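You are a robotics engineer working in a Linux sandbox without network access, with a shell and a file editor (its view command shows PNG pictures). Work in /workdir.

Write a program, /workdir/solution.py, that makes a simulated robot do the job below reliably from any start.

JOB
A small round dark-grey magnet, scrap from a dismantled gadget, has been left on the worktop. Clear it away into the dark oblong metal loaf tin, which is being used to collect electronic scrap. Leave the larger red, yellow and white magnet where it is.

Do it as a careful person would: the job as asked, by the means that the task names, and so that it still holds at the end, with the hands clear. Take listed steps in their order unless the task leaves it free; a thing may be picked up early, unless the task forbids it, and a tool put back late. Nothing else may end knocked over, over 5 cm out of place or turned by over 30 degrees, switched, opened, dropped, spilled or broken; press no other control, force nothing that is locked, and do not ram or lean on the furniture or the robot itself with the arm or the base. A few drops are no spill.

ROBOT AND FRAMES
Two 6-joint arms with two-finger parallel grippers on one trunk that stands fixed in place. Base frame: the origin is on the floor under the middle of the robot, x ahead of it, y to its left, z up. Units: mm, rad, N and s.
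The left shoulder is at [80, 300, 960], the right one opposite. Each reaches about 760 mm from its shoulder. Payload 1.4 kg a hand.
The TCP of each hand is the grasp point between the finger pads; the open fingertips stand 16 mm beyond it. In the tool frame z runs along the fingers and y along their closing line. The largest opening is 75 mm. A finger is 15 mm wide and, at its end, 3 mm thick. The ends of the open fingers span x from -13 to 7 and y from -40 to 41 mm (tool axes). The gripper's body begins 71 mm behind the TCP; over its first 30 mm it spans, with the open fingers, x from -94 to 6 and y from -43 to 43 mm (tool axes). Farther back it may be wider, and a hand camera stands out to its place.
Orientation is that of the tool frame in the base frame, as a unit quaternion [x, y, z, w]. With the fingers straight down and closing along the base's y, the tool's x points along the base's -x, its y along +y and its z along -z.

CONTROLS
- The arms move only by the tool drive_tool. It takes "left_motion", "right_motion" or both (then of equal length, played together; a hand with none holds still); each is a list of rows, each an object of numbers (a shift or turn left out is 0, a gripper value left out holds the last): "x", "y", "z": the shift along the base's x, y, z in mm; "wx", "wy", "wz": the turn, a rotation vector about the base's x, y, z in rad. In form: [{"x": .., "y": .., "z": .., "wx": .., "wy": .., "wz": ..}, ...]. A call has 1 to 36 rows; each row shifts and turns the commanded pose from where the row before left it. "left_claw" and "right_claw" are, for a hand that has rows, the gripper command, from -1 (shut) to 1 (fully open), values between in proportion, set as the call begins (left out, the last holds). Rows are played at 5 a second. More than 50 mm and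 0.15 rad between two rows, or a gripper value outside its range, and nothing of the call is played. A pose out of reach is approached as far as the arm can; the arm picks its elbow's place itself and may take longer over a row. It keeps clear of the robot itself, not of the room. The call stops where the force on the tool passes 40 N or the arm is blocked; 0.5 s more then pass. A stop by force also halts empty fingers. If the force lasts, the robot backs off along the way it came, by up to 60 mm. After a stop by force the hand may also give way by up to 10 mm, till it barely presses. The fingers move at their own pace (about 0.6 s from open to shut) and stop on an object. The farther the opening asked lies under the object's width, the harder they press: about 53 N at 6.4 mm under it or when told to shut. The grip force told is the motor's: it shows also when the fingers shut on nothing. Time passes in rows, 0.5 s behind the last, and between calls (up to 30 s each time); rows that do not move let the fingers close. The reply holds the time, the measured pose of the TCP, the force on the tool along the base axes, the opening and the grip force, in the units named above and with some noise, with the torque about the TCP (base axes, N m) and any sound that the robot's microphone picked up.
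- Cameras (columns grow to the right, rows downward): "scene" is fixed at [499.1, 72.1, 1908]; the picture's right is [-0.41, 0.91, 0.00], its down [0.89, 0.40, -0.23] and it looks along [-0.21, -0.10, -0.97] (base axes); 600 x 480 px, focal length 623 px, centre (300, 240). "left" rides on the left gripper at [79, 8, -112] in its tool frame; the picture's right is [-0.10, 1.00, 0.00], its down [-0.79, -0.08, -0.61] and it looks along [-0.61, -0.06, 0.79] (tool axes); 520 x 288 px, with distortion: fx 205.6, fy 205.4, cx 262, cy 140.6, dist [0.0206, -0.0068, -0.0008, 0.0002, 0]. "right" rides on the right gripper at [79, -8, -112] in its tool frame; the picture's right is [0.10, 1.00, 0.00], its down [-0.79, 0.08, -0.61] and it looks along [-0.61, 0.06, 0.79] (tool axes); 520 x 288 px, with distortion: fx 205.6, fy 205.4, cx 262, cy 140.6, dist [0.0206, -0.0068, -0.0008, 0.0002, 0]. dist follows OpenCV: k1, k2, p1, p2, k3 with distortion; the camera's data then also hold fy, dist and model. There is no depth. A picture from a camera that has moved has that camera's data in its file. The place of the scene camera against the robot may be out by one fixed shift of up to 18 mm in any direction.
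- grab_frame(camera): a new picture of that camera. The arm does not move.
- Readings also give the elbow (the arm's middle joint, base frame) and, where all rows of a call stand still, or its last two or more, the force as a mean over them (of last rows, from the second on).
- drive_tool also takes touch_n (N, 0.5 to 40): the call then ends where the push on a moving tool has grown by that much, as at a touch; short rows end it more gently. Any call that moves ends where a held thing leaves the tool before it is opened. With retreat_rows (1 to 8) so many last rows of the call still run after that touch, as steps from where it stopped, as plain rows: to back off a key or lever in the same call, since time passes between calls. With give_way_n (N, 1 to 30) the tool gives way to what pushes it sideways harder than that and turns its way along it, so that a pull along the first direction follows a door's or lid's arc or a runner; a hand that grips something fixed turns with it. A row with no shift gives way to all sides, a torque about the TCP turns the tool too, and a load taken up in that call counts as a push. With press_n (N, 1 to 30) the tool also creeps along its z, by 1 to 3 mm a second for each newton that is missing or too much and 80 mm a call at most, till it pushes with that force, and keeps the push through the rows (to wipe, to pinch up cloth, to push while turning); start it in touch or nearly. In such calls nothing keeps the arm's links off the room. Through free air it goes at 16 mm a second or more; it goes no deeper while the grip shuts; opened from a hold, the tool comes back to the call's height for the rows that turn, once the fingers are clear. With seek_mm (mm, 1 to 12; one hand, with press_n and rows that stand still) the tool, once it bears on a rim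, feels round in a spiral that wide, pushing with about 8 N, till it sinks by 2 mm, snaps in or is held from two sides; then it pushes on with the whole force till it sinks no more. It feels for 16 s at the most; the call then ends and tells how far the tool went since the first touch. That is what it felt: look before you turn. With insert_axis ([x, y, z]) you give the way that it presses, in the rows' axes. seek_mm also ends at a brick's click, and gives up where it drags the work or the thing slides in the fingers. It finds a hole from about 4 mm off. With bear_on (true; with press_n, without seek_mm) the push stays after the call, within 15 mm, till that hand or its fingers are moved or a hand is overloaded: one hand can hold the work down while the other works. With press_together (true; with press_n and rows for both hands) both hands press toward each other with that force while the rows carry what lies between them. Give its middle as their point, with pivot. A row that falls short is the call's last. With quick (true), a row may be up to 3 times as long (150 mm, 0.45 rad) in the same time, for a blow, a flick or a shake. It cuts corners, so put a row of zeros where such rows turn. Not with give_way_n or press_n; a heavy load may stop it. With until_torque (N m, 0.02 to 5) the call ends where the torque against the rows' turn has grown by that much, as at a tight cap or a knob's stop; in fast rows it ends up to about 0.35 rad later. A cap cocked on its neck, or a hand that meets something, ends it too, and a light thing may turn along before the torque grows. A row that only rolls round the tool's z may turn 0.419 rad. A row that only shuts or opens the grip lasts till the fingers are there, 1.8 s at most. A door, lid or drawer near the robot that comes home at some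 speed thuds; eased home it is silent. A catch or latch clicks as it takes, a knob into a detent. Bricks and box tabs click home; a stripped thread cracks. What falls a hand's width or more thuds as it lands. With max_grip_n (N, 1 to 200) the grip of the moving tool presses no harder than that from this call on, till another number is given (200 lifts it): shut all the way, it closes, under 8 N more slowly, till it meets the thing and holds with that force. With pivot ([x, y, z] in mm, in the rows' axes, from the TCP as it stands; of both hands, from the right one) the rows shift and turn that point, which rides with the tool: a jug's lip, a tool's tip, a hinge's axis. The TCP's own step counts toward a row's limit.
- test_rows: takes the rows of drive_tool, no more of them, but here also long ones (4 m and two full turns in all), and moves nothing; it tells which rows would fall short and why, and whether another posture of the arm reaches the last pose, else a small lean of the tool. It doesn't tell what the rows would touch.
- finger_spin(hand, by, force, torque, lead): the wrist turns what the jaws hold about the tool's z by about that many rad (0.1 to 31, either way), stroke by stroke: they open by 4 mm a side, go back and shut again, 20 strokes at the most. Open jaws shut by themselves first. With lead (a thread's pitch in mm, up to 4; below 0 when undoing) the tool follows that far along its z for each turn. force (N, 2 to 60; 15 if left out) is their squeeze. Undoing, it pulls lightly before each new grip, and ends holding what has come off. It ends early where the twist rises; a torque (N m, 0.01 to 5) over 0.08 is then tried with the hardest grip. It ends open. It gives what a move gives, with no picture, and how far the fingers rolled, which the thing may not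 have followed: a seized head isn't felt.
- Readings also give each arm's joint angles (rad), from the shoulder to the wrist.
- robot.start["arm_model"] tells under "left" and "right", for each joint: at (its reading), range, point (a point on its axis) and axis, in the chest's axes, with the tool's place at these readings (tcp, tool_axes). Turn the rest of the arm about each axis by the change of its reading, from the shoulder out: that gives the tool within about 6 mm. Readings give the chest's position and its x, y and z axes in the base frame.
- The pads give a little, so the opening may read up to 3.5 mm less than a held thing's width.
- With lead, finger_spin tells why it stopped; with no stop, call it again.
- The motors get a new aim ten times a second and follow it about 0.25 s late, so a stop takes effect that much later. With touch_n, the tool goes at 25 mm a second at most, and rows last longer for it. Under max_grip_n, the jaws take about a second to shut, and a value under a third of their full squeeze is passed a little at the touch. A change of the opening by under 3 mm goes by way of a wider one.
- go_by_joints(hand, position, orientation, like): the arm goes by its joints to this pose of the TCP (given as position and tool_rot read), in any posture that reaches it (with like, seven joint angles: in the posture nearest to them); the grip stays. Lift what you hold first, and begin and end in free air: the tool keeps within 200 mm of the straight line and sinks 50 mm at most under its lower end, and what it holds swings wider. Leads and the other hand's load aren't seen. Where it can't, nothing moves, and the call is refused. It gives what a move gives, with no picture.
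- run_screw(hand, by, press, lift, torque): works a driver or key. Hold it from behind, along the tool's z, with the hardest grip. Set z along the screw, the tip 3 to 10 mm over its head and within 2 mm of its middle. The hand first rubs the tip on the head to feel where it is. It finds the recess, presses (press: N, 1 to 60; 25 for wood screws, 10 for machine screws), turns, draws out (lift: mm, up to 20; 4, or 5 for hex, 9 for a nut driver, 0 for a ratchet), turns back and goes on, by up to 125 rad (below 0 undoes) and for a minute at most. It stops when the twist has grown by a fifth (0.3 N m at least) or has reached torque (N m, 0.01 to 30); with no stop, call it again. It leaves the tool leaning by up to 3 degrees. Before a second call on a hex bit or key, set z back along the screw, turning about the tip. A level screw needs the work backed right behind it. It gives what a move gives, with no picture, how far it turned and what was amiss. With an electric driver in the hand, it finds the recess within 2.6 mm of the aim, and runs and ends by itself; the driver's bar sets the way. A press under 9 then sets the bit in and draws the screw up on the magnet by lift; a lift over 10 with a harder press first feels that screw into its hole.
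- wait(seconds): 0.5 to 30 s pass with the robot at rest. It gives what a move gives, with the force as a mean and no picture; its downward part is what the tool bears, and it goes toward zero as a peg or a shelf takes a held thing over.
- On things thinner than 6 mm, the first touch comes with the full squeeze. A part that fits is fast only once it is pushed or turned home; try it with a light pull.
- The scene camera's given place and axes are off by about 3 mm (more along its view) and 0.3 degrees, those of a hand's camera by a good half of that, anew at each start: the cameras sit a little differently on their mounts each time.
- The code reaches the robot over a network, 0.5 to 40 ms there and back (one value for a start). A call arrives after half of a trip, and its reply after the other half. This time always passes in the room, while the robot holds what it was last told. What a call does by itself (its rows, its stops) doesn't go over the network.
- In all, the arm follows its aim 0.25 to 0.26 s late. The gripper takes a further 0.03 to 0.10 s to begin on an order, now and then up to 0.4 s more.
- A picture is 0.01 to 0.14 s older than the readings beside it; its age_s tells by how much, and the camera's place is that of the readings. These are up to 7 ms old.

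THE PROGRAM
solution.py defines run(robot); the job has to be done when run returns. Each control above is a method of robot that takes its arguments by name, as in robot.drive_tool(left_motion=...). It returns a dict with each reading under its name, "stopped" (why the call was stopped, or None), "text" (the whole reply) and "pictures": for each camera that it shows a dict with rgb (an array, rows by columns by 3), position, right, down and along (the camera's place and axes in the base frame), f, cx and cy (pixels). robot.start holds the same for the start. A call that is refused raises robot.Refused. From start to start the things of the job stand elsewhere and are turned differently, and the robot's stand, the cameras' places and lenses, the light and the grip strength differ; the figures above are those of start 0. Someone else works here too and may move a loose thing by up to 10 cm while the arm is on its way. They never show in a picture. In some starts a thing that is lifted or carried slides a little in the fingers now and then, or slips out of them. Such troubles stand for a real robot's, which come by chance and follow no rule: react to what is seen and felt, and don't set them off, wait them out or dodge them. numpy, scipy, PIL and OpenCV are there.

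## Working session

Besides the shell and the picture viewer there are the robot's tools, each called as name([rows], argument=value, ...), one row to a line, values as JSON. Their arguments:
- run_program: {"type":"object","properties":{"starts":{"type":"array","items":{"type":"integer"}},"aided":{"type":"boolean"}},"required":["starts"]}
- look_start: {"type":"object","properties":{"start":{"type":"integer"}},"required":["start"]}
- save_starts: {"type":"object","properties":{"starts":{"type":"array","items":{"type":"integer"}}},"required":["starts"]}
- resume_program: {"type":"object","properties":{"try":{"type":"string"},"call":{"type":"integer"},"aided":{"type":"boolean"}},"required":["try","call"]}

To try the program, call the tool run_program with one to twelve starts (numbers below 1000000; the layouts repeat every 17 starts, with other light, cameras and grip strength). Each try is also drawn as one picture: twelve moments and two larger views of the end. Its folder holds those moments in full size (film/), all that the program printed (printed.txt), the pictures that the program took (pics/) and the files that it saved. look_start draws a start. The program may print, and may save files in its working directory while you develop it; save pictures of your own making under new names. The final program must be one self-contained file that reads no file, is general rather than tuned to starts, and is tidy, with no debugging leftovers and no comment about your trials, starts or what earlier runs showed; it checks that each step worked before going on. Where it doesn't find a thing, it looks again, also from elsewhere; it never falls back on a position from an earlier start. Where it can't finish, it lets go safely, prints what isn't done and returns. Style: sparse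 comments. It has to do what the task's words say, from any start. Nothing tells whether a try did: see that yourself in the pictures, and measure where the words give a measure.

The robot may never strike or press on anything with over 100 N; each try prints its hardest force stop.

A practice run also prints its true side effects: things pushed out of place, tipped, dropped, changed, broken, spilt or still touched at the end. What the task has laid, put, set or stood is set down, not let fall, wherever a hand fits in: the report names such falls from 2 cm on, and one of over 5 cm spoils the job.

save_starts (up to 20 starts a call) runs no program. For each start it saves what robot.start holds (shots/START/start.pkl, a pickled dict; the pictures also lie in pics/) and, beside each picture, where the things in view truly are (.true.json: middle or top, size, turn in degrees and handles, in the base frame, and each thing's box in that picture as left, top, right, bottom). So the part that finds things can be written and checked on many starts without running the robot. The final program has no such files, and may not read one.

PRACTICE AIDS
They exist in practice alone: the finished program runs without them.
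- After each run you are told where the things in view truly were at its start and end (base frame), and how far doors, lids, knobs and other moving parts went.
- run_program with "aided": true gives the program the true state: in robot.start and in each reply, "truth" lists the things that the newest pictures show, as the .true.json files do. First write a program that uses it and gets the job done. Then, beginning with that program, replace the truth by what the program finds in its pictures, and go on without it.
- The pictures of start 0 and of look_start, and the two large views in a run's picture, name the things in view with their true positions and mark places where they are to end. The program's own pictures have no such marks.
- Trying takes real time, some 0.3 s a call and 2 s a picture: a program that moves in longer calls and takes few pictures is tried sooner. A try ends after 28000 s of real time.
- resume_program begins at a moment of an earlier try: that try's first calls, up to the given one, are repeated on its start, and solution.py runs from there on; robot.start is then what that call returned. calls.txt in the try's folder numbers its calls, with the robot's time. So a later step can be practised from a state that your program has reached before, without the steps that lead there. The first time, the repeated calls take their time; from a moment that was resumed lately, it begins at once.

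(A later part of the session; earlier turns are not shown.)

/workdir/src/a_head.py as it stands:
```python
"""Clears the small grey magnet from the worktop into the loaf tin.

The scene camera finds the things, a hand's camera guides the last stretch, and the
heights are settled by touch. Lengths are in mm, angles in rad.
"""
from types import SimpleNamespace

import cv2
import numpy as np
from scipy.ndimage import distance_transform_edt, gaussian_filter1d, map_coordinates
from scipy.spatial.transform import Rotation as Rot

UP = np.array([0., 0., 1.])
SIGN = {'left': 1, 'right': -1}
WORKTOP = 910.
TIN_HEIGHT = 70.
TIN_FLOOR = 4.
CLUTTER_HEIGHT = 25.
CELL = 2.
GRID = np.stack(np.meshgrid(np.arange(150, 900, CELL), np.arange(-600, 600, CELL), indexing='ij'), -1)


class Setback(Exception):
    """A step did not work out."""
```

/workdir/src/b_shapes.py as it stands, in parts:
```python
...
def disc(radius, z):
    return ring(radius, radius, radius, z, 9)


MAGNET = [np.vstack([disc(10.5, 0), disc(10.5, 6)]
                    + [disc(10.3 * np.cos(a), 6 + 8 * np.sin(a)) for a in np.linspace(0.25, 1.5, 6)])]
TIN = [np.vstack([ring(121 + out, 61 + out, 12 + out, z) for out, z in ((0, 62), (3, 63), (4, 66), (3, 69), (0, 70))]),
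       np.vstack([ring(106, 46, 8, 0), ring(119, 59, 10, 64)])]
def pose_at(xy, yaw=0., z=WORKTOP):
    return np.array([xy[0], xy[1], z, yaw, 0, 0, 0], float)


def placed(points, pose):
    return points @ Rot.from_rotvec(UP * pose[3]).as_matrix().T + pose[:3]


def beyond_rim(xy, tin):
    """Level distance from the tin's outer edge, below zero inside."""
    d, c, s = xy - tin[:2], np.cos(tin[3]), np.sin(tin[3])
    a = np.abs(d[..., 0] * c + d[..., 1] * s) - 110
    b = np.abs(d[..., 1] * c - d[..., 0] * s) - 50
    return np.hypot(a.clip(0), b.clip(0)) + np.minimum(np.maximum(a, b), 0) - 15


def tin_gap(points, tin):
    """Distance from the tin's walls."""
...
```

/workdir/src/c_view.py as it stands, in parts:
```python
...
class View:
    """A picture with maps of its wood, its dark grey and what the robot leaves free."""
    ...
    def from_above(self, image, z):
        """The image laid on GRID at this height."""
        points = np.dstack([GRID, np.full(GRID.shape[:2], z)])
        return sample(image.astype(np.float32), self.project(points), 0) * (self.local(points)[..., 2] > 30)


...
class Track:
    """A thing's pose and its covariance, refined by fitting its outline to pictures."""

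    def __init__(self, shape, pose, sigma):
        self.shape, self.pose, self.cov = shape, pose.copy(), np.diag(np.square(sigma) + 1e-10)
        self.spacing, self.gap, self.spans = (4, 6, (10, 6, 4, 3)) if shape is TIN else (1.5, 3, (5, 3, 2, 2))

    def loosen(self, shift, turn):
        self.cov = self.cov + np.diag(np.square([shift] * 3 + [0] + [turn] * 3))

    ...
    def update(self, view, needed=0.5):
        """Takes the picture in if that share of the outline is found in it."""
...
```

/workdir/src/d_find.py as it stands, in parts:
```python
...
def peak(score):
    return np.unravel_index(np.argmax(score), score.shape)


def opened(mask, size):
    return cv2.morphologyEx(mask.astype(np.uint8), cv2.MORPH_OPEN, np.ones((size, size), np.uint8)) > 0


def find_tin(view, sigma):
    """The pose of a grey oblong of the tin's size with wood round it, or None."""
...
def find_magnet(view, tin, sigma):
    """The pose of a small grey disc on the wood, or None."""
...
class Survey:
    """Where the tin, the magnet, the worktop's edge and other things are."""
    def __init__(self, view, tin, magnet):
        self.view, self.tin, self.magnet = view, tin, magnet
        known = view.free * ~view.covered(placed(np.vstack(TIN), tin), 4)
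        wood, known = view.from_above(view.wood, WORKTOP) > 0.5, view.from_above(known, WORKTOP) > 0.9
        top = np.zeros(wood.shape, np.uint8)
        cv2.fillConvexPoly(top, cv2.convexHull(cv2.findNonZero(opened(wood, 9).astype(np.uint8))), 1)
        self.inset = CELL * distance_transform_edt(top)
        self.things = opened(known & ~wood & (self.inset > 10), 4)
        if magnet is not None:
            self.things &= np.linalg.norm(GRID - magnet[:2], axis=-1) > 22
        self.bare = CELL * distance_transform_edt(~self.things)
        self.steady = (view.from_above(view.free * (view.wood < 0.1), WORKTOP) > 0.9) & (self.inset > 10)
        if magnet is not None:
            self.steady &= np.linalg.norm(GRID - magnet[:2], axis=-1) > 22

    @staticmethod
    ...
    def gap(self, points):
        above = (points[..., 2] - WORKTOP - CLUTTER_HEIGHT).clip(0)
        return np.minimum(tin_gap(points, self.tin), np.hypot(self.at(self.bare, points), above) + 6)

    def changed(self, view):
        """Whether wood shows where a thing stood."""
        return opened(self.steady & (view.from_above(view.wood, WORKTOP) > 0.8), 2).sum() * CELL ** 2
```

View /workdir/m0.png

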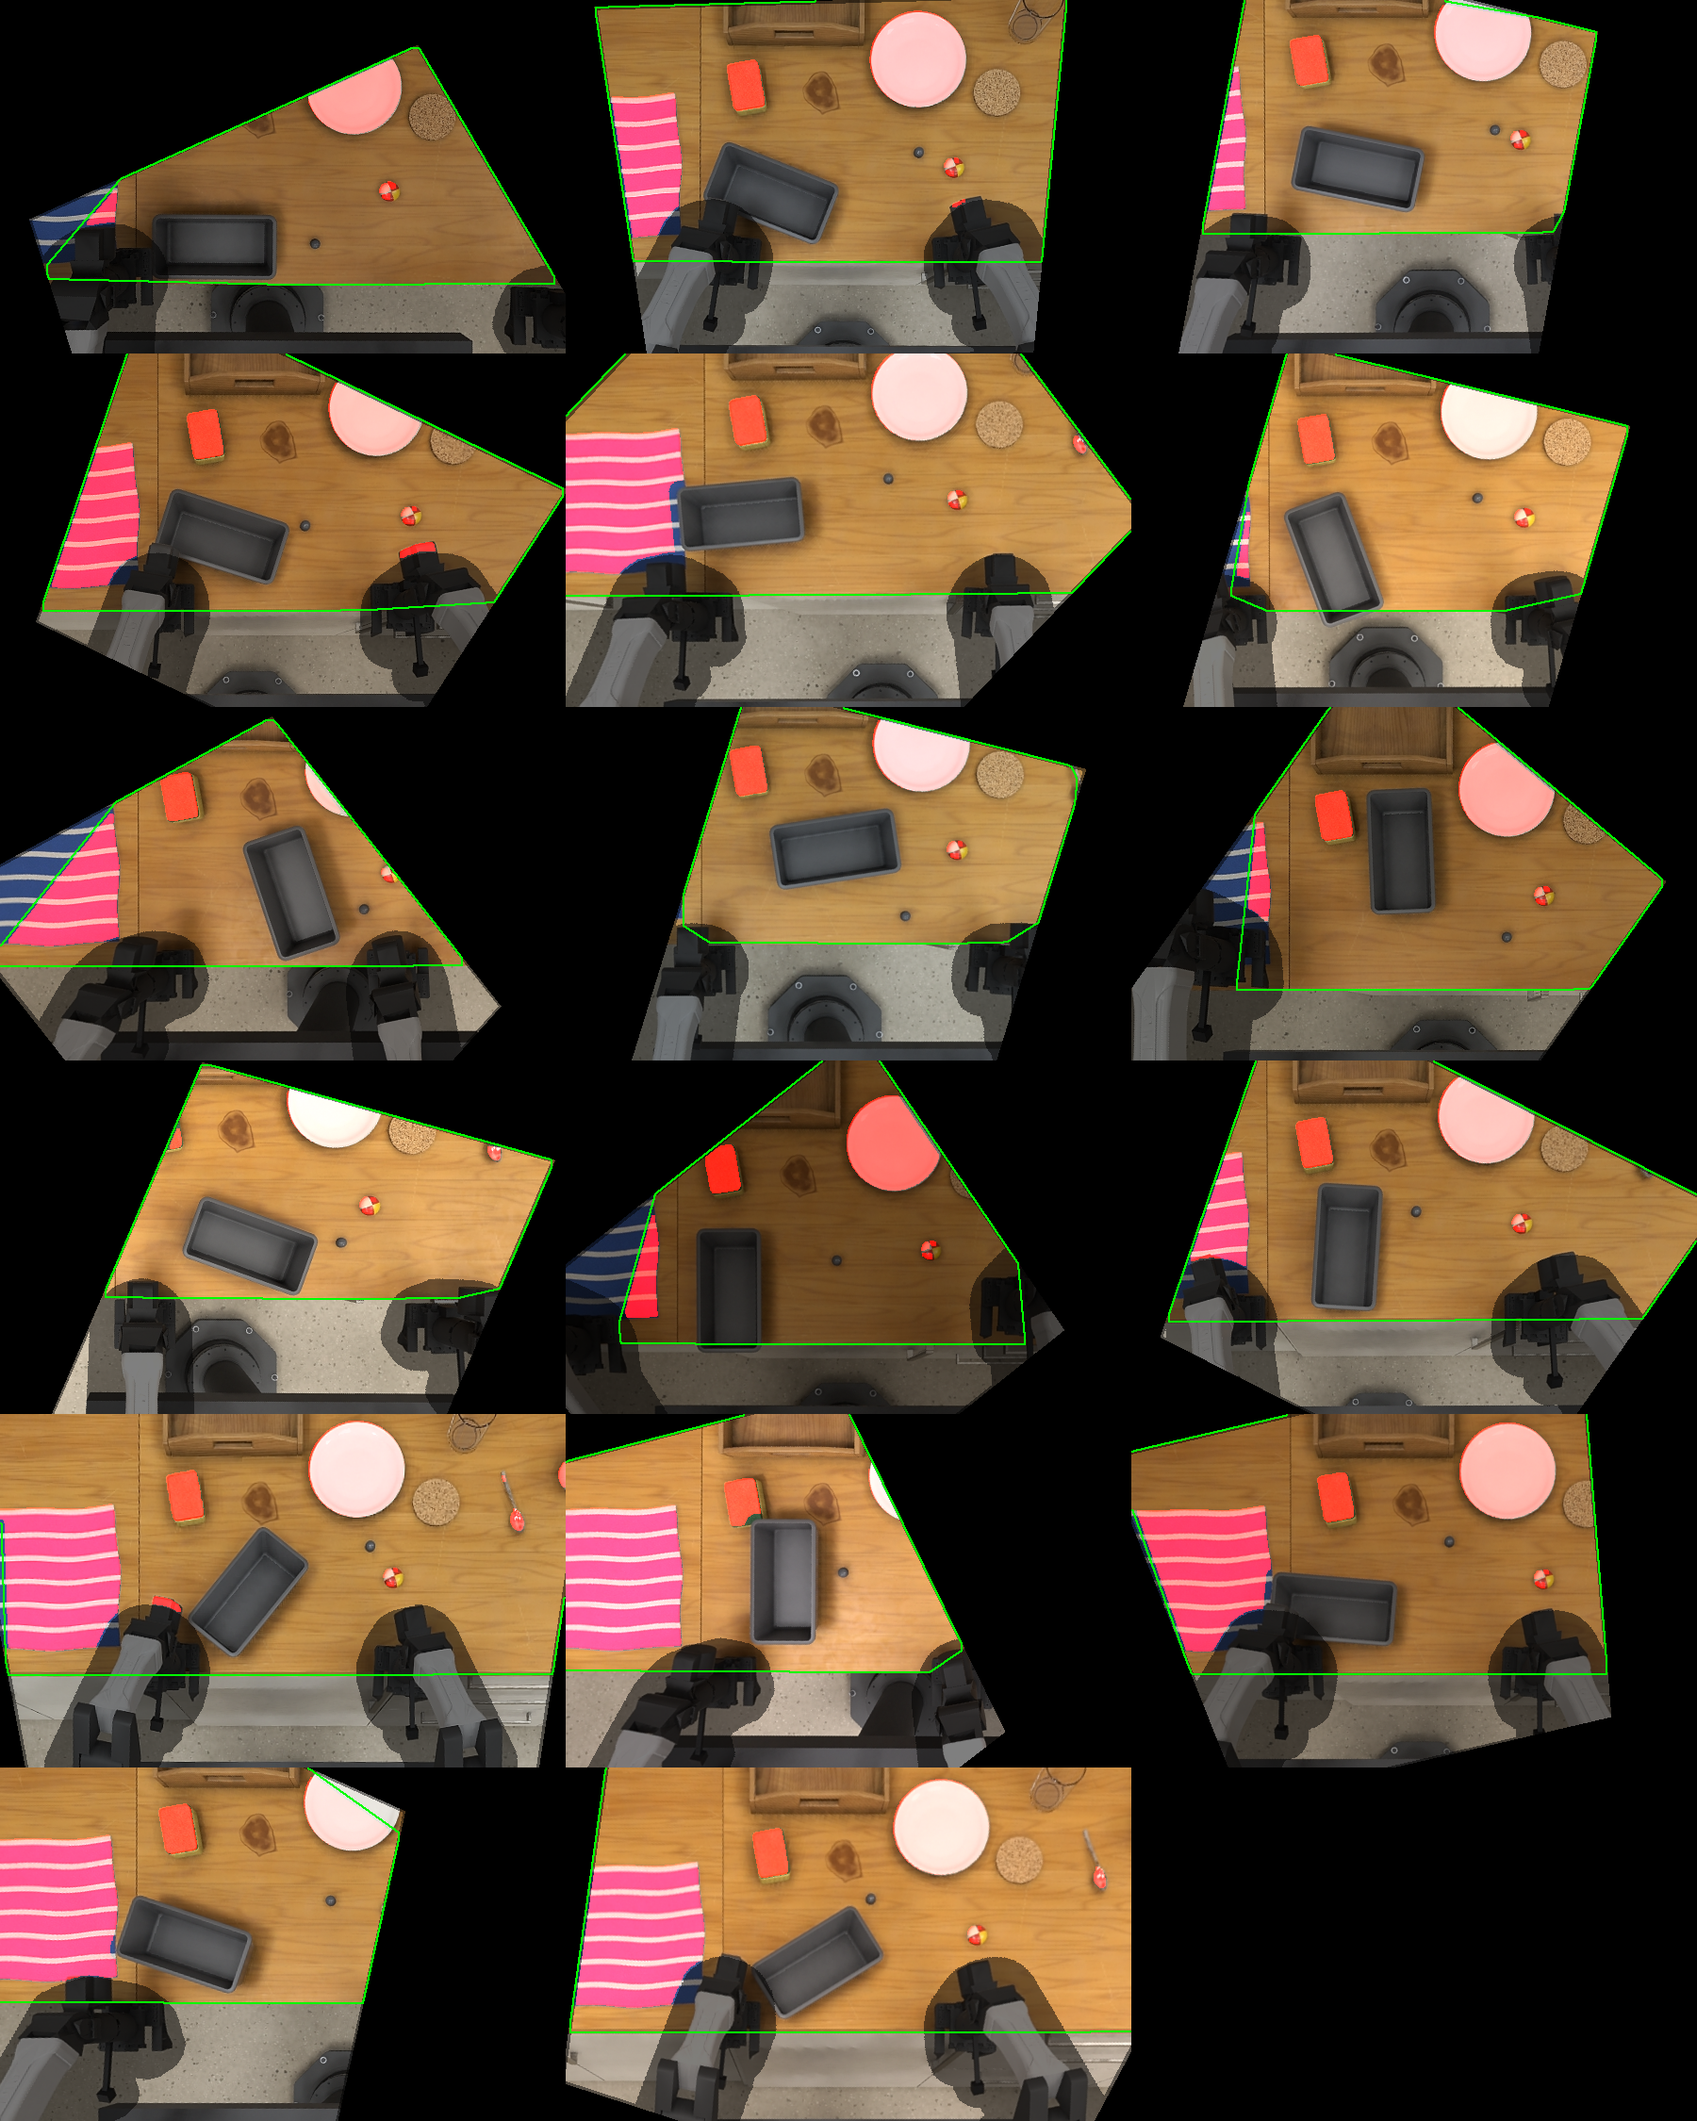

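```bash
cd /workdir && cat > src/e_plan.py <<'EOF'
# Planning

def shoulder(side):
    return np.array([60., 300. * SIGN[side], 960.])


def level(v):
    v = v * [1, 1, 0]
    return v / np.linalg.norm(v, axis=-1, keepdims=True)


def tool_axes(yaw, pitch, roll=0.):
    """Fingers pointing down and leaning by pitch toward the heading yaw."""
    angles = np.stack(np.broadcast_arrays(yaw, roll, -np.asarray(pitch)), -1)
    return Rot.from_euler('ZXY', angles).as_matrix() * [-1, 1, -1]


def reachable(side, p, R, margin=1.):
    """From the arm's link lengths and the ranges of its wrist."""
    w = p - 166.3 * R[..., 2] - 44 * R[..., 0] - shoulder(side)
    out = level(w)
    lean = np.arctan2((R[..., 2] * out).sum(-1), -R[..., 2, 2])
    r = np.hypot(w[..., 0], w[..., 1]) - 20 - 74 * np.sin(lean)
    h = w[..., 2] + 74 * np.cos(lean)
    d = np.hypot(r, h)
    bend = np.arccos(((252.2 ** 2 + d * d - 264 ** 2) / (2 * 252.2 * d)).clip(-1, 1))
    wrist = np.pi / 2 + np.arctan2(h, r) - bend - 0.24 - lean
    unrolled = -out * np.cos(lean)[..., None] - UP * np.sin(lean)[..., None]
    return ((d > 200) & (d < 514 - 6 * margin) & (np.abs(wrist) < 1.55 - 0.07 * margin)
            & ((unrolled * R[..., 0]).sum(-1) > -0.3))


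def hand_points(side, opening):
    """Points on the hand in its tool frame and their radii; the last is the camera."""
    finger = np.vstack([np.linspace(a, b, n) for a, b, n in (
        ((6, 3, 16), (12, 28, -50), 8), ((-8, 3, 16), (-45, 28, -35), 7),
        ((-45, 28, -35), (-90, 28, -45), 5), ((12, 28, -62), (-45, 28, -45), 4))]) + [0, opening / 2, 0]
    half = np.vstack([finger, np.linspace((10, 46, -62), (-94, 46, -62), 7)])
    body = np.vstack([half, half * [1, -1, 1]] + [np.linspace((10, -46, z), (10, 46, z), 6) for z in (-62, -90)])
    stick = np.linspace((-10, 0, -120), (86, 8 * SIGN[side], -121), 8)
    return np.vstack([body, stick]), np.r_[np.zeros(len(body)), np.full(7, 8.), 18.]


def over_foot(R):
    """From the magnet's foot to the TCP, with the fingertips on the surface and the pads across its middle."""
    pitch = np.arcsin(-R[..., 2:, 0])
    return -R @ [6., 0, 16] + level(R[..., 0]) * (10.3 - 13 * pitch)


def plan(arm, survey, spots, opening, watch=False, near=None):
    """The roomiest way for the hand down to one of the spots, or None. With watch, its camera should see the spot."""
    ahead = spots.mean(0) - shoulder(arm.side)
    yaw, pitch, roll = (np.radians(g.ravel()) for g in np.meshgrid(
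        np.arange(-90, 91, 10), np.arange(21, 49, 3), [0] if len(spots) == 1 else [-8, 0, 8]))
    axes = tool_axes(np.arctan2(ahead[1], ahead[0]) + yaw, pitch, roll)
    cost = 2 * np.abs(yaw) + 12 * np.abs(roll) + 8 * np.abs(pitch - 0.45)
    if near is not None:
        cost += 10 * Rot.from_matrix(axes @ near.T).magnitude()
    places = spots[:, None] + over_foot(axes)
    i, j = np.nonzero(reachable(arm.side, *arm.as_read(places, axes)))
    if not len(i):
        return None
    points, radii = hand_points(arm.side, opening)

    def room(p, R):
        at = p[..., None, :] + points @ np.swapaxes(R, -1, -2)
        return np.minimum((survey.gap(at) - radii).min(-1), at[..., -1, 2] - radii[-1] - WORKTOP)

    chunks = [slice(k, k + 2000) for k in range(0, len(i), 2000)]
    promise = np.concatenate([room(places[i[c], j[c]], axes[j[c]]) for c in chunks]).clip(None, AMPLE_ROOM) - cost[j]
    best = None
    for k in np.argsort(-promise)[:300]:
        if best and promise[k] <= best.score:
            break
        spot, p, R = spots[i[k]], places[i[k], j[k]], axes[j[k]]
        for lean in (0.3, 0.45, 0.6, 0.15, 0.):
            way = UP + lean * level(shoulder(arm.side) - p)
            line = p + np.linspace(0, 110, 12)[:, None] * way
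            if not reachable(arm.side, *arm.as_read(line, R)).all():
                continue
            clear = room(line, R).min()
            sights = np.linspace(line[[0, 3, 6]] + R @ LENS, spot, 20)
            blind = (tin_gap(sights, survey.tin).min(0) < 6).sum() if watch else 0
            score = min(clear, AMPLE_ROOM) - cost[j[k]] - 5 * blind
            if best is None or score > best.score + 0.01:
                best = SimpleNamespace(score=score, clear=clear, spot=spot, p=p, R=R, way=way, blind=blind)
    return best


def plan_pick(arm, survey, foot, near=None):
    return plan(arm, survey, foot[None, :3], PICK_OPENING, True, near)


def plan_place(arm, survey, near=None):
    floor = np.mgrid[-70:71:10, -18:19:6, :1].reshape(3, -1).T + UP * TIN_FLOOR
    return plan(arm, survey, placed(floor, survey.tin), RELEASE_OPENING, False, near)


def plan_set_down(giver, taker, survey):
    """A way to a bare spot on the worktop from which the taker can pick the magnet up."""
    far = np.max([np.linalg.norm(GRID - shoulder(arm.side)[:2], axis=-1) for arm in (giver, taker)], axis=0)
    room = np.minimum.reduce([survey.bare + 40, beyond_rim(GRID, survey.tin), 2 * survey.inset - 40])
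    score = room.clip(None, 110) - 0.6 * (far - 500).clip(0) - 0.02 * far
    options = []
    for _ in range(5):
        xy = GRID[peak(score)]
        score[np.linalg.norm(GRID - xy, axis=-1) < 35] = -np.inf
        give, take = (plan_pick(arm, survey, pose_at(xy)) for arm in (giver, taker))
        if give and take and min(give.clear, take.clear) > 10:
            options.append((give.score + take.score - len(options), give))
    return max(options, key=lambda option: option[0])[1] if options else None


EOF
cat > src/f_arm.py <<'EOF'
# Moving

class Arm:
    def __init__(self, robot, side):
        self.robot, self.side = robot, side
        self.holding = False
        self.way_out = UP
        self.shift, self.tilt = np.zeros(3), np.eye(3)
        self.read(robot.start)

    def read(self, reply):
        self.p = np.array(reply[self.side + '_position'], float)
        self.R = Rot.from_quat(reply[self.side + '_tool_rot']).as_matrix()
        self.elbow = np.array(reply[self.side + '_elbow'], float)
        self.width = reply[self.side + '_gripper_width']

    def as_read(self, p, R):
        """The readings at which the hand has this pose in the scene camera's frame."""
        return p + self.shift, self.tilt.T @ R

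    def fingers(self):
        """Convex parts of the gripper, as its own camera sees them."""
        finger = np.array([(7, -2, 18), (7, 5, 18), (-13, -2, 18), (14, 30, -48), (14, -1, -48),
                           (-90, -1, -40), (-90, 30, -40), (14, 30, -62)]) + [0, self.width / 2, 0]
        parts = [finger, finger * [1, -1, 1], np.array([(x, y, z) for x in (14, -90) for y in (-50, 50) for z in (-50, -95)])]
        if self.holding:
            parts.append(16 * BALL + [0, 0, 14])
        return [part @ self.R.T + self.p for part in parts]

    def links(self):
        """Convex parts that amply enclose the whole arm."""
        tip, palm, wrist, camera = self.p + np.array([(0, 0, 0), (-40, 0, -70), (-60, 0, -180), LENS]) @ self.R.T
        pairs = [(tip, 30 + self.width / 2, palm, 90), (palm, 90, wrist, 105), (wrist, 40, camera, 45),
                 (wrist, 90, self.elbow, 80), (self.elbow, 80, shoulder(self.side), 80)]
        return [np.vstack([a + ra * BALL, b + rb * BALL]) for a, ra, b, rb in pairs]

    def drive(self, rows, **options):
        reply = self.robot.drive_tool(**{self.side + '_motion': rows}, **options)
        self.read(reply)
        if self.holding and self.width < HELD_WIDTH[0]:
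            self.holding = False
            raise Setback('the magnet slipped out of the fingers')
        if reply['stopped']:
            raise Setback(f'the {self.side} arm stopped: {reply["stopped"]}')

    def move(self, *points, R=None, step=30.):
        """Goes through the points, turning to R on the way to the first."""
        turn = np.zeros(3) if R is None else Rot.from_matrix(R @ self.R.T).as_rotvec()
        rows, at = [], self.p
        for point in points:
            n = int(np.ceil(max(1, np.linalg.norm(point - at) / step, np.linalg.norm(turn) / 0.1)))
            rows += [dict(zip(('x', 'y', 'z', 'wx', 'wy', 'wz'), (np.r_[point - at, turn] / n).tolist()))] * n
            at, turn = point, np.zeros(3)
        for k in range(0, len(rows), 35):
            self.drive(rows[k:k + 35] + [STILL])

    def grip(self, opening):
        self.holding = False
        self.drive([STILL] * 2, max_grip_n=GRIP_FORCE, **{self.side + '_claw': opening / 37.5 - 1})

    def touch_down(self, lowest):
        """Goes down in short steps until the hand lags behind them."""
        aim = self.p[2]
        while self.p[2] > lowest:
            aim -= 4
            self.drive([{'z': -2.}] * 2 + [STILL])
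            if self.p[2] - aim > 7:
                return
        raise Setback('the hand met no surface')

    def rise(self):
        """Leaves by the way it came, after a straight lift that takes the weight off the fingertips."""
        height = CRUISE - self.p[2]
        if height > 25:
            self.move(self.p + 15 * UP, self.p + 15 * UP + (height - 15) * self.way_out, step=15)
        if CRUISE - self.p[2] > 8:
            self.move(self.p + (CRUISE - self.p[2]) * UP)
        self.way_out = UP

    def park(self, x=270.):
        target = np.array([x, 430 * SIGN[self.side], 1060])
        if np.linalg.norm(target - self.p) > 30:
            self.rise()
            self.move(target, R=tool_axes(0, 0.35))


EOF
cat > src/g_job.py <<'EOF'
class Job:
    def __init__(self, robot):
        self.robot = robot
        self.arms = [Arm(robot, side) for side in SIGN]
        self.survey = None
        self.released = False

    def holder(self):
        return next((arm for arm in self.arms if arm.holding), None)

    def look(self, arm=None):
        camera = arm.side if arm else 'scene'
        return View(self.robot.grab_frame(camera=camera)['pictures'][camera], self.arms, arm)

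    def stand_back(self):
        """Parks both hands; one that holds the magnet stays over the worktop."""
        for arm in self.arms:
            if not arm.holding and arm.width < RELEASE_OPENING - 5:
                arm.grip(RELEASE_OPENING)
            arm.park(self.survey.front + 60 if arm.holding else 270.)

    def look_around(self):
        """Pictures of the worktop from the free hands' cameras."""
        for arm in self.arms:
            if arm.holding:
                continue
            s = SIGN[arm.side]
            for x, y, yaw in ((380, 300, -0.3), (400, 60, -0.3), (560, 280, -1.2), (500, 120, 0.6)):
                arm.move(np.array([x, s * y, 1075.]), R=tool_axes(s * yaw, 0.4))
                yield self.look(arm)
            arm.park()

    def take_survey(self):
        """Returns whether the magnet lies in the tin."""
        self.stand_back()
        scene = self.look()
        tin = find_tin(scene, SCENE_SIGMA)
        views = self.look_around()
        while tin is None:
            view = next(views, None)
            if view is None:
                raise Setback('the tin is not to be seen')
            tin = find_tin(view, SCENE_SIGMA)
        magnet = None if self.holder() else find_magnet(scene, tin, SCENE_SIGMA)
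        inside = magnet is None and not self.holder() and round_thing_in(scene, tin) > 0.012
        if magnet is None and not inside and not self.holder():
            raise Setback('the magnet is not to be seen')
        self.stand_back()
        self.survey = Survey(scene, tin, magnet)
        return inside

    def choose(self):
        """The arm that picks, the arm that places, and their ways."""
        holder, survey = self.holder(), self.survey
        places = {arm: plan_place(arm, survey) for arm in self.arms}
        options = []
        for giver in [holder] if holder else self.arms:
            pick = None if holder else plan_pick(giver, survey, survey.magnet)
            if not holder and (pick is None or pick.clear < LEAST_ROOM):
                continue
            for taker, place in places.items():
                if place and place.clear >= LEAST_ROOM:
                    worth = 1.5 * min(place.clear, 10) + 0.1 * place.score - 4 * (taker is not giver)
                    options.append((worth + (0.4 * pick.score if pick else 0), giver, taker, pick, place))
        if not options:
            raise Setback('no hand has room to do it')
        return max(options, key=lambda option: option[0])[1:]

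    def check_scene(self):
        if self.survey.changed(self.look()) > 150:
            raise Setback('something on the worktop has been moved')

    def viewpoint(self, arm, way):
        """A place high above the way from which the hand's camera has its end well in view."""
        p = way.p + (CRUISE + 5 - way.p[2]) * way.way
        back = level(way.R[:, 0])
        lens = p + way.R @ LENS - way.spot
        steepest = np.arcsin(-way.R[2, 0]) + 0.3
        p = p + back * (30 if arm.holding else max(30, lens[2] * np.tan(steepest) - lens @ back))
        for _ in range(12):
            if not reachable(arm.side, *arm.as_read(p, way.R)):
                p = p + 8 * level(shoulder(arm.side) - p)
        if arm.holding:
            p[0] = max(p[0], min(self.survey.front + 40, way.p[0]))
        return p

    def sight(self, arm, track, thing, needed=0.5):
        """Corrects the arm's idea of where it is by a picture of the thing."""
        if not track.update(self.look(arm), needed):
            return False
        arm.shift, arm.tilt = track.pose[:3] - thing[:3], Rot.from_rotvec(track.pose[4:]).as_matrix()
        return True

    def approach(self, arm, way, shape, thing, heights, replan):
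        """Comes down the way in stages, guided by the hand's camera."""
        p, R = arm.as_read(self.viewpoint(arm, way), way.R)
        arm.move(p, R=R)
        track = Track(shape, np.r_[thing[:3] + arm.shift, thing[3], Rot.from_matrix(arm.tilt).as_rotvec()], HAND_SIGMA)
        for stage, height in enumerate(heights):
            if stage < 4:
                self.check_scene()
            if not self.sight(arm, track, thing) and (stage < 2 or not (way.blind or shape is TIN)):
                raise Setback(f'the {"tin" if shape is TIN else "magnet"} is not where it was')
            line = way.p + np.array([[0], [50], [HOVER]]) * way.way
            points = []
            if stage < 2 and not reachable(arm.side, *arm.as_read(line, way.R), margin=0.5).all():
                way = replan(way.R)
                if way is None or way.clear < LEAST_ROOM:
                    raise Setback(f'the {arm.side} hand has no room')
                points = [way.p + HOVER * way.way + arm.shift]
            p, R = arm.as_read(way.p, way.R)
            if height < 20 or (stage >= 2 and not reachable(arm.side, p, R, margin=0)):
                R = arm.R
            turn = Rot.from_matrix(R @ arm.R.T).magnitude()
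            track.loosen(0.8 + 15 * turn, 0.004 + 0.15 * turn)
            target = way.spot + arm.shift + over_foot(arm.tilt @ R) + height * way.way
            arm.way_out = way.way
            arm.move(*points, target, R=R, step=15 if height > 20 else 6)
            if stage and arm.p[2] - target[2] > 14:
                raise Setback('something is in the way of the hand')
        return way, track

    def pick(self, arm, way):
        survey = self.survey
        arm.grip(PICK_OPENING)
        way, track = self.approach(arm, way, MAGNET, survey.magnet, (HOVER, 55, 28, 12),
                                   lambda near: plan_pick(arm, survey, survey.magnet, near))
        for _ in range(3):
            if not self.sight(arm, track, survey.magnet) and not way.blind:
                raise Setback('the magnet is not where it was')
            target = way.spot + arm.shift + over_foot(arm.tilt @ arm.R)
            arm.move(target + 3 * UP, step=4)
            arm.touch_down(target[2] - 18)
            track.loosen(3, 0.01)
            if not self.sight(arm, track, survey.magnet) and not way.blind:
                raise Setback('the magnet is not where it was')
            miss = way.spot + arm.shift + over_foot(arm.tilt @ arm.R) - arm.p
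            self.note('miss', miss @ -level(arm.R[:, 0]), miss @ arm.R[:, 1], miss[2], np.degrees(np.arcsin(-(arm.tilt @ arm.R)[2, :2])))
            break
        arm.grip(0)
        arm.drive([STILL] * 2)
        if not HELD_WIDTH[0] < arm.width < HELD_WIDTH[1]:
            arm.grip(PICK_OPENING)
            raise Setback('the fingers did not get the magnet')
        arm.holding = True
        arm.rise()

    def release(self, arm, way):
        """Lowers the magnet until it rests on the way's spot, and lets go."""
        target = way.spot + arm.shift + over_foot(arm.tilt @ arm.R)
        arm.move(target + 6 * way.way, step=5)
        arm.touch_down(target[2] - 30)
        self.note('rest', arm.p - target)
        if arm.p[2] - target[2] > 16:
            raise Setback('something holds the hand up')
        arm.grip(RELEASE_OPENING)
        arm.rise()

    def place(self, arm, way):
        survey = self.survey
        way, _ = self.approach(arm, way, TIN, survey.tin, (HOVER, 62, 38, 20), lambda near: plan_place(arm, survey, near))
        self.release(arm, way)

    def set_down(self, giver, taker):
        way = plan_set_down(giver, taker, self.survey)
        if way is None:
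            raise Setback('there is no free spot on the worktop')
        p, R = giver.as_read(way.p, way.R)
        giver.move(p + (CRUISE - p[2]) * way.way, R=R)
        self.check_scene()
        giver.way_out = way.way
        giver.move(p + 55 * way.way, R=R, step=15)
        giver.move(p + 25 * way.way, step=10)
        self.release(giver, way)

    def advance(self):
        giver, taker, pick, place = self.choose()
        if pick:
            self.pick(giver, pick)
        if giver is taker:
            self.place(giver, place)
        else:
            self.set_down(giver, taker)

    def note(self, *a):
        pass


def run(robot):
    job = Job(robot)
    for _ in range(ROUNDS):
        try:
            if job.take_survey():
                print('Done: the small magnet lies in the tin.')
                return
            job.advance()
        except (Setback, robot.Refused) as trouble:
            print(f'Setback: {trouble}.')
    print('Not done: the small magnet is not in the tin.')
EOF
python3 - <<'EOF'
import re
p='/workdir/src/a_head.py';s=open(p).read()
s=s.replace("CELL = 2.\n","""LENS = np.array([79., 0., -112.])
CRUISE = 1030.
HOVER = 92.
PICK_OPENING = 44.
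RELEASE_OPENING = 32.
HELD_WIDTH = (9., 25.)
GRIP_FORCE = 25.
AMPLE_ROOM = 22.
LEAST_ROOM = 2.
ROUNDS = 6
STILL = {'z': 0.}
SCENE_SIGMA = (4, 4, 0, 0.05, 0, 0, 0)
HAND_SIGMA = (13, 13, 9, 0, 0.06, 0.06, 0.06)
CELL = 2.
""");open(p,'w').write(s)
p='/workdir/src/b_shapes.py';s=open(p).read()
s=s.replace("MAGNET = [","BALL = np.vstack([disc(np.cos(a), np.sin(a)) for a in np.linspace(-1.3, 1.3, 5)])\nMAGNET = [");open(p,'w').write(s)
p='/workdir/src/d_find.py';s=open(p).read()
s=s.replace("""        self.things = opened(known & ~wood & (self.inset > 10), 4)
        if magnet is not None:
            self.things &= np.linalg.norm(GRID - magnet[:2], axis=-1) > 22
        self.bare = CELL * distance_transform_edt(~self.things)
        self.steady = (view.from_above(view.free * (view.wood < 0.1), WORKTOP) > 0.9) & (self.inset > 10)
        if magnet is not None:
            self.steady &= np.linalg.norm(GRID - magnet[:2], axis=-1) > 22
""","""        self.front = GRID[top > 0][:, 0].min()
        others = self.inset > 10
        if magnet is not None:
            others &= np.linalg.norm(GRID - magnet[:2], axis=-1) > 22
        self.bare = CELL * distance_transform_edt(~opened(others & known & ~wood, 4))
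        self.steady = others & (view.from_above(view.free * (view.wood < 0.1), WORKTOP) > 0.9)
""").replace("self.view, self.tin, self.magnet = view, tin, magnet","self.tin, self.magnet = tin, magnet");open(p,'w').write(s)
EOF
cat > src/z_dev.py <<'EOF'


# ---- development wrapper
import pickle, builtins, traceback
np.set_printoptions(precision=1, suppress=True, linewidth=200)
_LOG = []
_out = open('out.txt', 'w')
def _say(*a):
    _out.write(' '.join(('%.2f' % x if isinstance(x, float) else str(x)) for x in a) + '\n'); _out.flush()
def print(*a):
    _say('##', *a); builtins.print(*a)
Job.note = lambda self, *a: _say('NOTE', *a)
class _Spy:
    def __init__(s, robot):
        s.r, s.start, s.Refused, s.last, s.n, s.t = robot, robot.start, robot.Refused, robot.start, 0, None
    def __getattr__(s, name):
        def call(**k):
            r = getattr(s.r, name)(**k); s.n += 1
            if name == 'grab_frame':
                _LOG.append(('pic', k['camera'], r, dict(s.pose)))
            else:
                side = 'left' if 'left_motion' in k else 'right'
                rows = k.get(side + '_motion', [])
                d = np.array([sum(x.get(c, 0) for x in rows) for c in 'xyz'])
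                p = np.array(r[side + '_position']); p0 = np.array(s.pose[side + '_position'])
                s.pose.update({a: b for a, b in r.items() if a.startswith(('left_', 'right_'))})
                _say(' ', s.n, r['clock'], side[0], 'd', d, 'err', p - p0 - d, 'p', p, 'F', np.array(r[side + '_force']), 'w', r[side + '_gripper_width'], r['stopped'] or '',
                     *[l for l in r['text'].split('\n') if 'reach' in l or 'sound' in l or 'heard' in l])
                _LOG.append(('move', side, r, k))
            if 'truth' in r:
                t = [(o['name'][:4], o['centre'], o.get('yaw'), o.get('tilt')) for o in r['truth'] if o['name'] == 'loaf tin' or (o['name'] == 'fridge magnet' and o['size'][0] < 30)]
                for x in t:
                    if s.seen.get(x[0]) != x: _say('   TRUTH', x); s.seen[x[0]] = x
            return r
        return call
_update = Track.update
def _upd(self, view, needed=0.5):
    self.share = 0.
    ok = _update(self, view, needed)
    _say('   fit', 'tin' if self.shape is TIN else 'mag', ok, float(self.share), self.pose[:3], np.degrees(self.pose[3:]), 'sd', np.sqrt(np.diag(self.cov)) * [1, 1, 1, 57, 57, 57, 57])
    if _LOG and _LOG[-1][0] == 'pic': _LOG[-1][3].setdefault('fits', []).append(('tin' if self.shape is TIN else 'mag', ok, self.pose.copy()))
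    return ok
Track.update = _upd
_plan = plan
def plan(arm, survey, spots, *a):
    w = _plan(arm, survey, spots, *a)
    _say('   plan', arm.side, 'pick' if len(spots) == 1 else 'place', *(['None'] if w is None else ['clear', float(w.clear), 'score', float(w.score), 'blind', w.blind, w.spot, 'yaw/pitch/roll', np.degrees([np.arctan2(-w.R[1, 0], -w.R[0, 0]), *np.arcsin(-w.R[2, :2])]), 'lean', float(np.hypot(*w.way[:2]))]))
    return w
_changed = Survey.changed
def _chg(self, view):
    c = _changed(self, view)
    if c: _say('   changed', c)
    return c
Survey.changed = _chg
_round = round_thing_in
def round_thing_in(*a):
    c = _round(*a); _say('   round', '%.4f' % c); return c
_run = run
def run(robot):
    s = _Spy(robot); s.seen = {}; s.pose = {a: b for a, b in robot.start.items() if a.startswith(('left_', 'right_'))}
    try: _run(s)
    except Exception: _say(traceback.format_exc()); raise
    finally: pickle.dump(_LOG, open('log.pkl', 'wb'))
EOF
cat > build.sh <<'EOF'
cd /workdir; cat src/[a-g]_*.py > core.py
if [ "$1" = final ]; then cp core.py solution.py; else cat core.py src/z_dev.py > solution.py; fi
python3 -c "import core"
EOF
sh build.sh && cat > tplan.py <<'EOF'
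import pickle,glob,time
from core import *
np.set_printoptions(precision=1,suppress=True,linewidth=200)
for i in range(17):
    s=pickle.load(open(f'shots/{i}/start.pkl','rb'));job=Job(SimpleNamespace(start=s))
    v=View(s['pictures']['scene'],job.arms);tin=find_tin(v,SCENE_SIGMA);mag=find_magnet(v,tin,SCENE_SIGMA);job.survey=Survey(v,tin,mag)
    t=time.time();g,k,pk,pl=job.choose()
    f=lambda w:(round(w.clear),round(w.score),int(w.blind),np.degrees([np.arctan2(-w.R[1, 0], -w.R[0, 0]), *np.arcsin(-w.R[2, :2])]).round().tolist())
    print(i,g.side,k.side,f(pk),f(pl),round(time.time()-t,1),job.survey.front,job.viewpoint(g,pk)-pk.p,end=' ')
    if g is not k:
        w=plan_set_down(g,k,job.survey);print(w and (w.spot,f(w)),end='')
    print()
EOF
python3 tplan.py
```

```text
0 right right (26, 22, 0, [36.0, 27.0, -0.0]) (18, 16, 0, [4.0, 27.0, -0.0]) 3.8 294.0 [-50.7 -36.4 108. ] 
1 right right (23, 22, 0, [16.0, 24.0, -0.0]) (10, 9, 0, [68.0, 30.0, 0.0]) 2.9 342.0 [-91.  -26.6 107.9] 
2 right right (22, 18, 0, [63.0, 45.0, -0.0]) (12, 7, 0, [-6.0, 39.0, -8.0]) 2.2 402.0 [-108.6 -100.5  109.4] 
3 right right (25, 18, 0, [78.0, 39.0, -0.0]) (13, 8, 0, [-11.0, 36.0, -8.0]) 2.4 352.0 [-46.  -96.2 108.8] 
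4 right left (38, 20, 0, [21.0, 39.0, 0.0]) (19, 18, 0, [8.0, 27.0, 0.0]) 2.0 384.0 [-97.1 -36.4 108.8] (array([458., -28., 910.]), (45, 22, 0, [34.0, 27.0, -0.0]))
5 right right (43, 22, 0, [17.0, 27.0, -0.0]) (10, 7, 0, [20.0, 33.0, -0.0]) 2.7 352.0 [-90.5 -28.2 108. ] 
6 right right (23, 18, 0, [87.0, 36.0, -0.0]) (18, 13, 0, [115.0, 30.0, 8.0]) 2.5 348.0 [-130.9  -96.   108.5] 
7 left left (39, 21, 0, [-47.0, 33.0, 0.0]) (17, 12, 0, [9.0, 36.0, 8.0]) 1.0 396.0 [-53.9  57.4 108.3] 
8 right right (66, 22, 0, [16.0, 27.0, -0.0]) (15, 10, 0, [88.0, 36.0, 8.0]) 1.5 298.0 [-59.9 -17.6 108. ] 
9 right right (23, 21, 0, [1.0, 27.0, -0.0]) (16, 11, 0, [-24.0, 30.0, -8.0]) 2.4 392.0 [-60.1 -12.6 108. ] 
10 left left (49, 22, 0, [-34.0, 27.0, -0.0]) (18, 13, 0, [-95.0, 30.0, -8.0]) 2.7 296.0 [-51.9  34.7 108. ] 
11 right right (27, 21, 0, [30.0, 36.0, 0.0]) (15, 11, 0, [82.0, 36.0, 8.0]) 2.6 344.0 [-82.6 -47.2 108.5] 
12 right right (33, 21, 0, [12.0, 30.0, -0.0]) (19, 18, 0, [50.0, 33.0, -0.0]) 2.6 344.0 [-93.  -19.1 108.1] 
13 right left (18, 14, 0, [72.0, 45.0, -0.0]) (18, 14, 0, [-96.0, 30.0, -8.0]) 1.7 350.0 [ -74.2 -121.8  109.4] (array([424., -64., 910.]), (47, 22, 0, [33.0, 27.0, -0.0]))
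14 right right (38, 20, 0, [22.0, 39.0, -0.0]) (12, 8, 0, [3.0, 36.0, -8.0]) 2.5 346.0 [-96.3 -38.2 108.8] 
15 right left (53, 21, 0, [20.0, 33.0, -0.0]) (18, 18, 0, [-16.0, 27.0, 0.0]) 2.3 398.0 [-89.5 -31.7 108.3] (array([472., -62., 910.]), (46, 22, 0, [30.0, 27.0, -0.0]))
16 right right (14, 11, 0, [44.0, 42.0, 0.0]) (19, 18, 0, [33.0, 27.0, -0.0]) 3.4 336.0 [-97.6 -71.6 109.1] 
```

run_program(starts=[7,13,14], aided=true)

```text
start 7: the program ran to its end; ended at 62 s after 50 calls; force stops 0; side effects: none; picture: runs/005_start7/film.png
truly, at the start (base frame, mm): fridge magnet middle [460.0, -119.0, 916.0], turned -177.0 degrees; loaf tin middle [593.0, 35.0, 945.0], turned 99.0 degrees; fridge magnet middle [600.0, -230.0, 916.0], turned -180.0 degrees; dish cloth middle [599.0, 509.0, 911.0]; left top drawer middle [622.0, -585.0, 761.0], slid to 0.0 (shut 0.0, open 420.0)
truly, at the end (base frame, mm): fridge magnet middle [613.0, 68.0, 920.0], turned -126.0 degrees; loaf tin middle [593.0, 35.0, 945.0], turned 99.0 degrees; dish cloth middle [599.0, 509.0, 911.0]; fridge magnet middle [600.0, -230.0, 916.0], turned -180.0 degrees
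truly, parts that move: left top drawer slides from 0 (shut) to 420 (open) mm: 0 at the start, 0 to 0 on the way, 0 at the end
Done: the small magnet lies in the tin.

start 13: the program ran to its end; ended at 109 s after 86 calls; force stops 0; side effects: none; picture: runs/005_start13/film.png
truly, at the start (base frame, mm): fridge magnet middle [564.0, 9.0, 916.0], turned 142.0 degrees; loaf tin middle [550.0, 110.0, 945.0], turned -180.0 degrees; dish cloth middle [549.0, 509.0, 911.0]; sponge middle [710.0, 210.0, 926.0]
truly, at the end (base frame, mm): fridge magnet middle [537.0, 101.0, 920.0], turned 59.0 degrees; loaf tin middle [549.0, 110.0, 945.0], turned 180.0 degrees; dish cloth middle [549.0, 509.0, 911.0]; fridge magnet middle [550.0, -230.0, 916.0], turned -180.0 degrees
Done: the small magnet lies in the tin.

start 14: the program ran to its end; ended at 66 s after 51 calls; force stops 0; side effects: none; picture: runs/005_start14/film.png
truly, at the start (base frame, mm): fridge magnet middle [630.0, -77.0, 916.0], turned -117.0 degrees; loaf tin middle [465.0, 159.0, 945.0], turned 85.0 degrees; fridge magnet middle [550.0, -280.0, 916.0], turned -180.0 degrees; dish cloth middle [549.0, 459.0, 911.0]; sponge middle [710.0, 160.0, 926.0]; coaster middle [710.0, -370.0, 913.0], turned -180.0 degrees
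truly, at the end (base frame, mm): fridge magnet middle [480.0, 127.0, 920.0], turned -127.0 degrees; loaf tin middle [465.0, 159.0, 945.0], turned 85.0 degrees; dish cloth middle [549.0, 459.0, 911.0]; fridge magnet middle [550.0, -280.0, 916.0], turned -180.0 degrees
truly, parts that move: kitchen scale tare button slides from 0 (shut) to 2 (open) mm: -0 at the start, -0 to -0 on the way, -0 at the end
Done: the small magnet lies in the tin.
```

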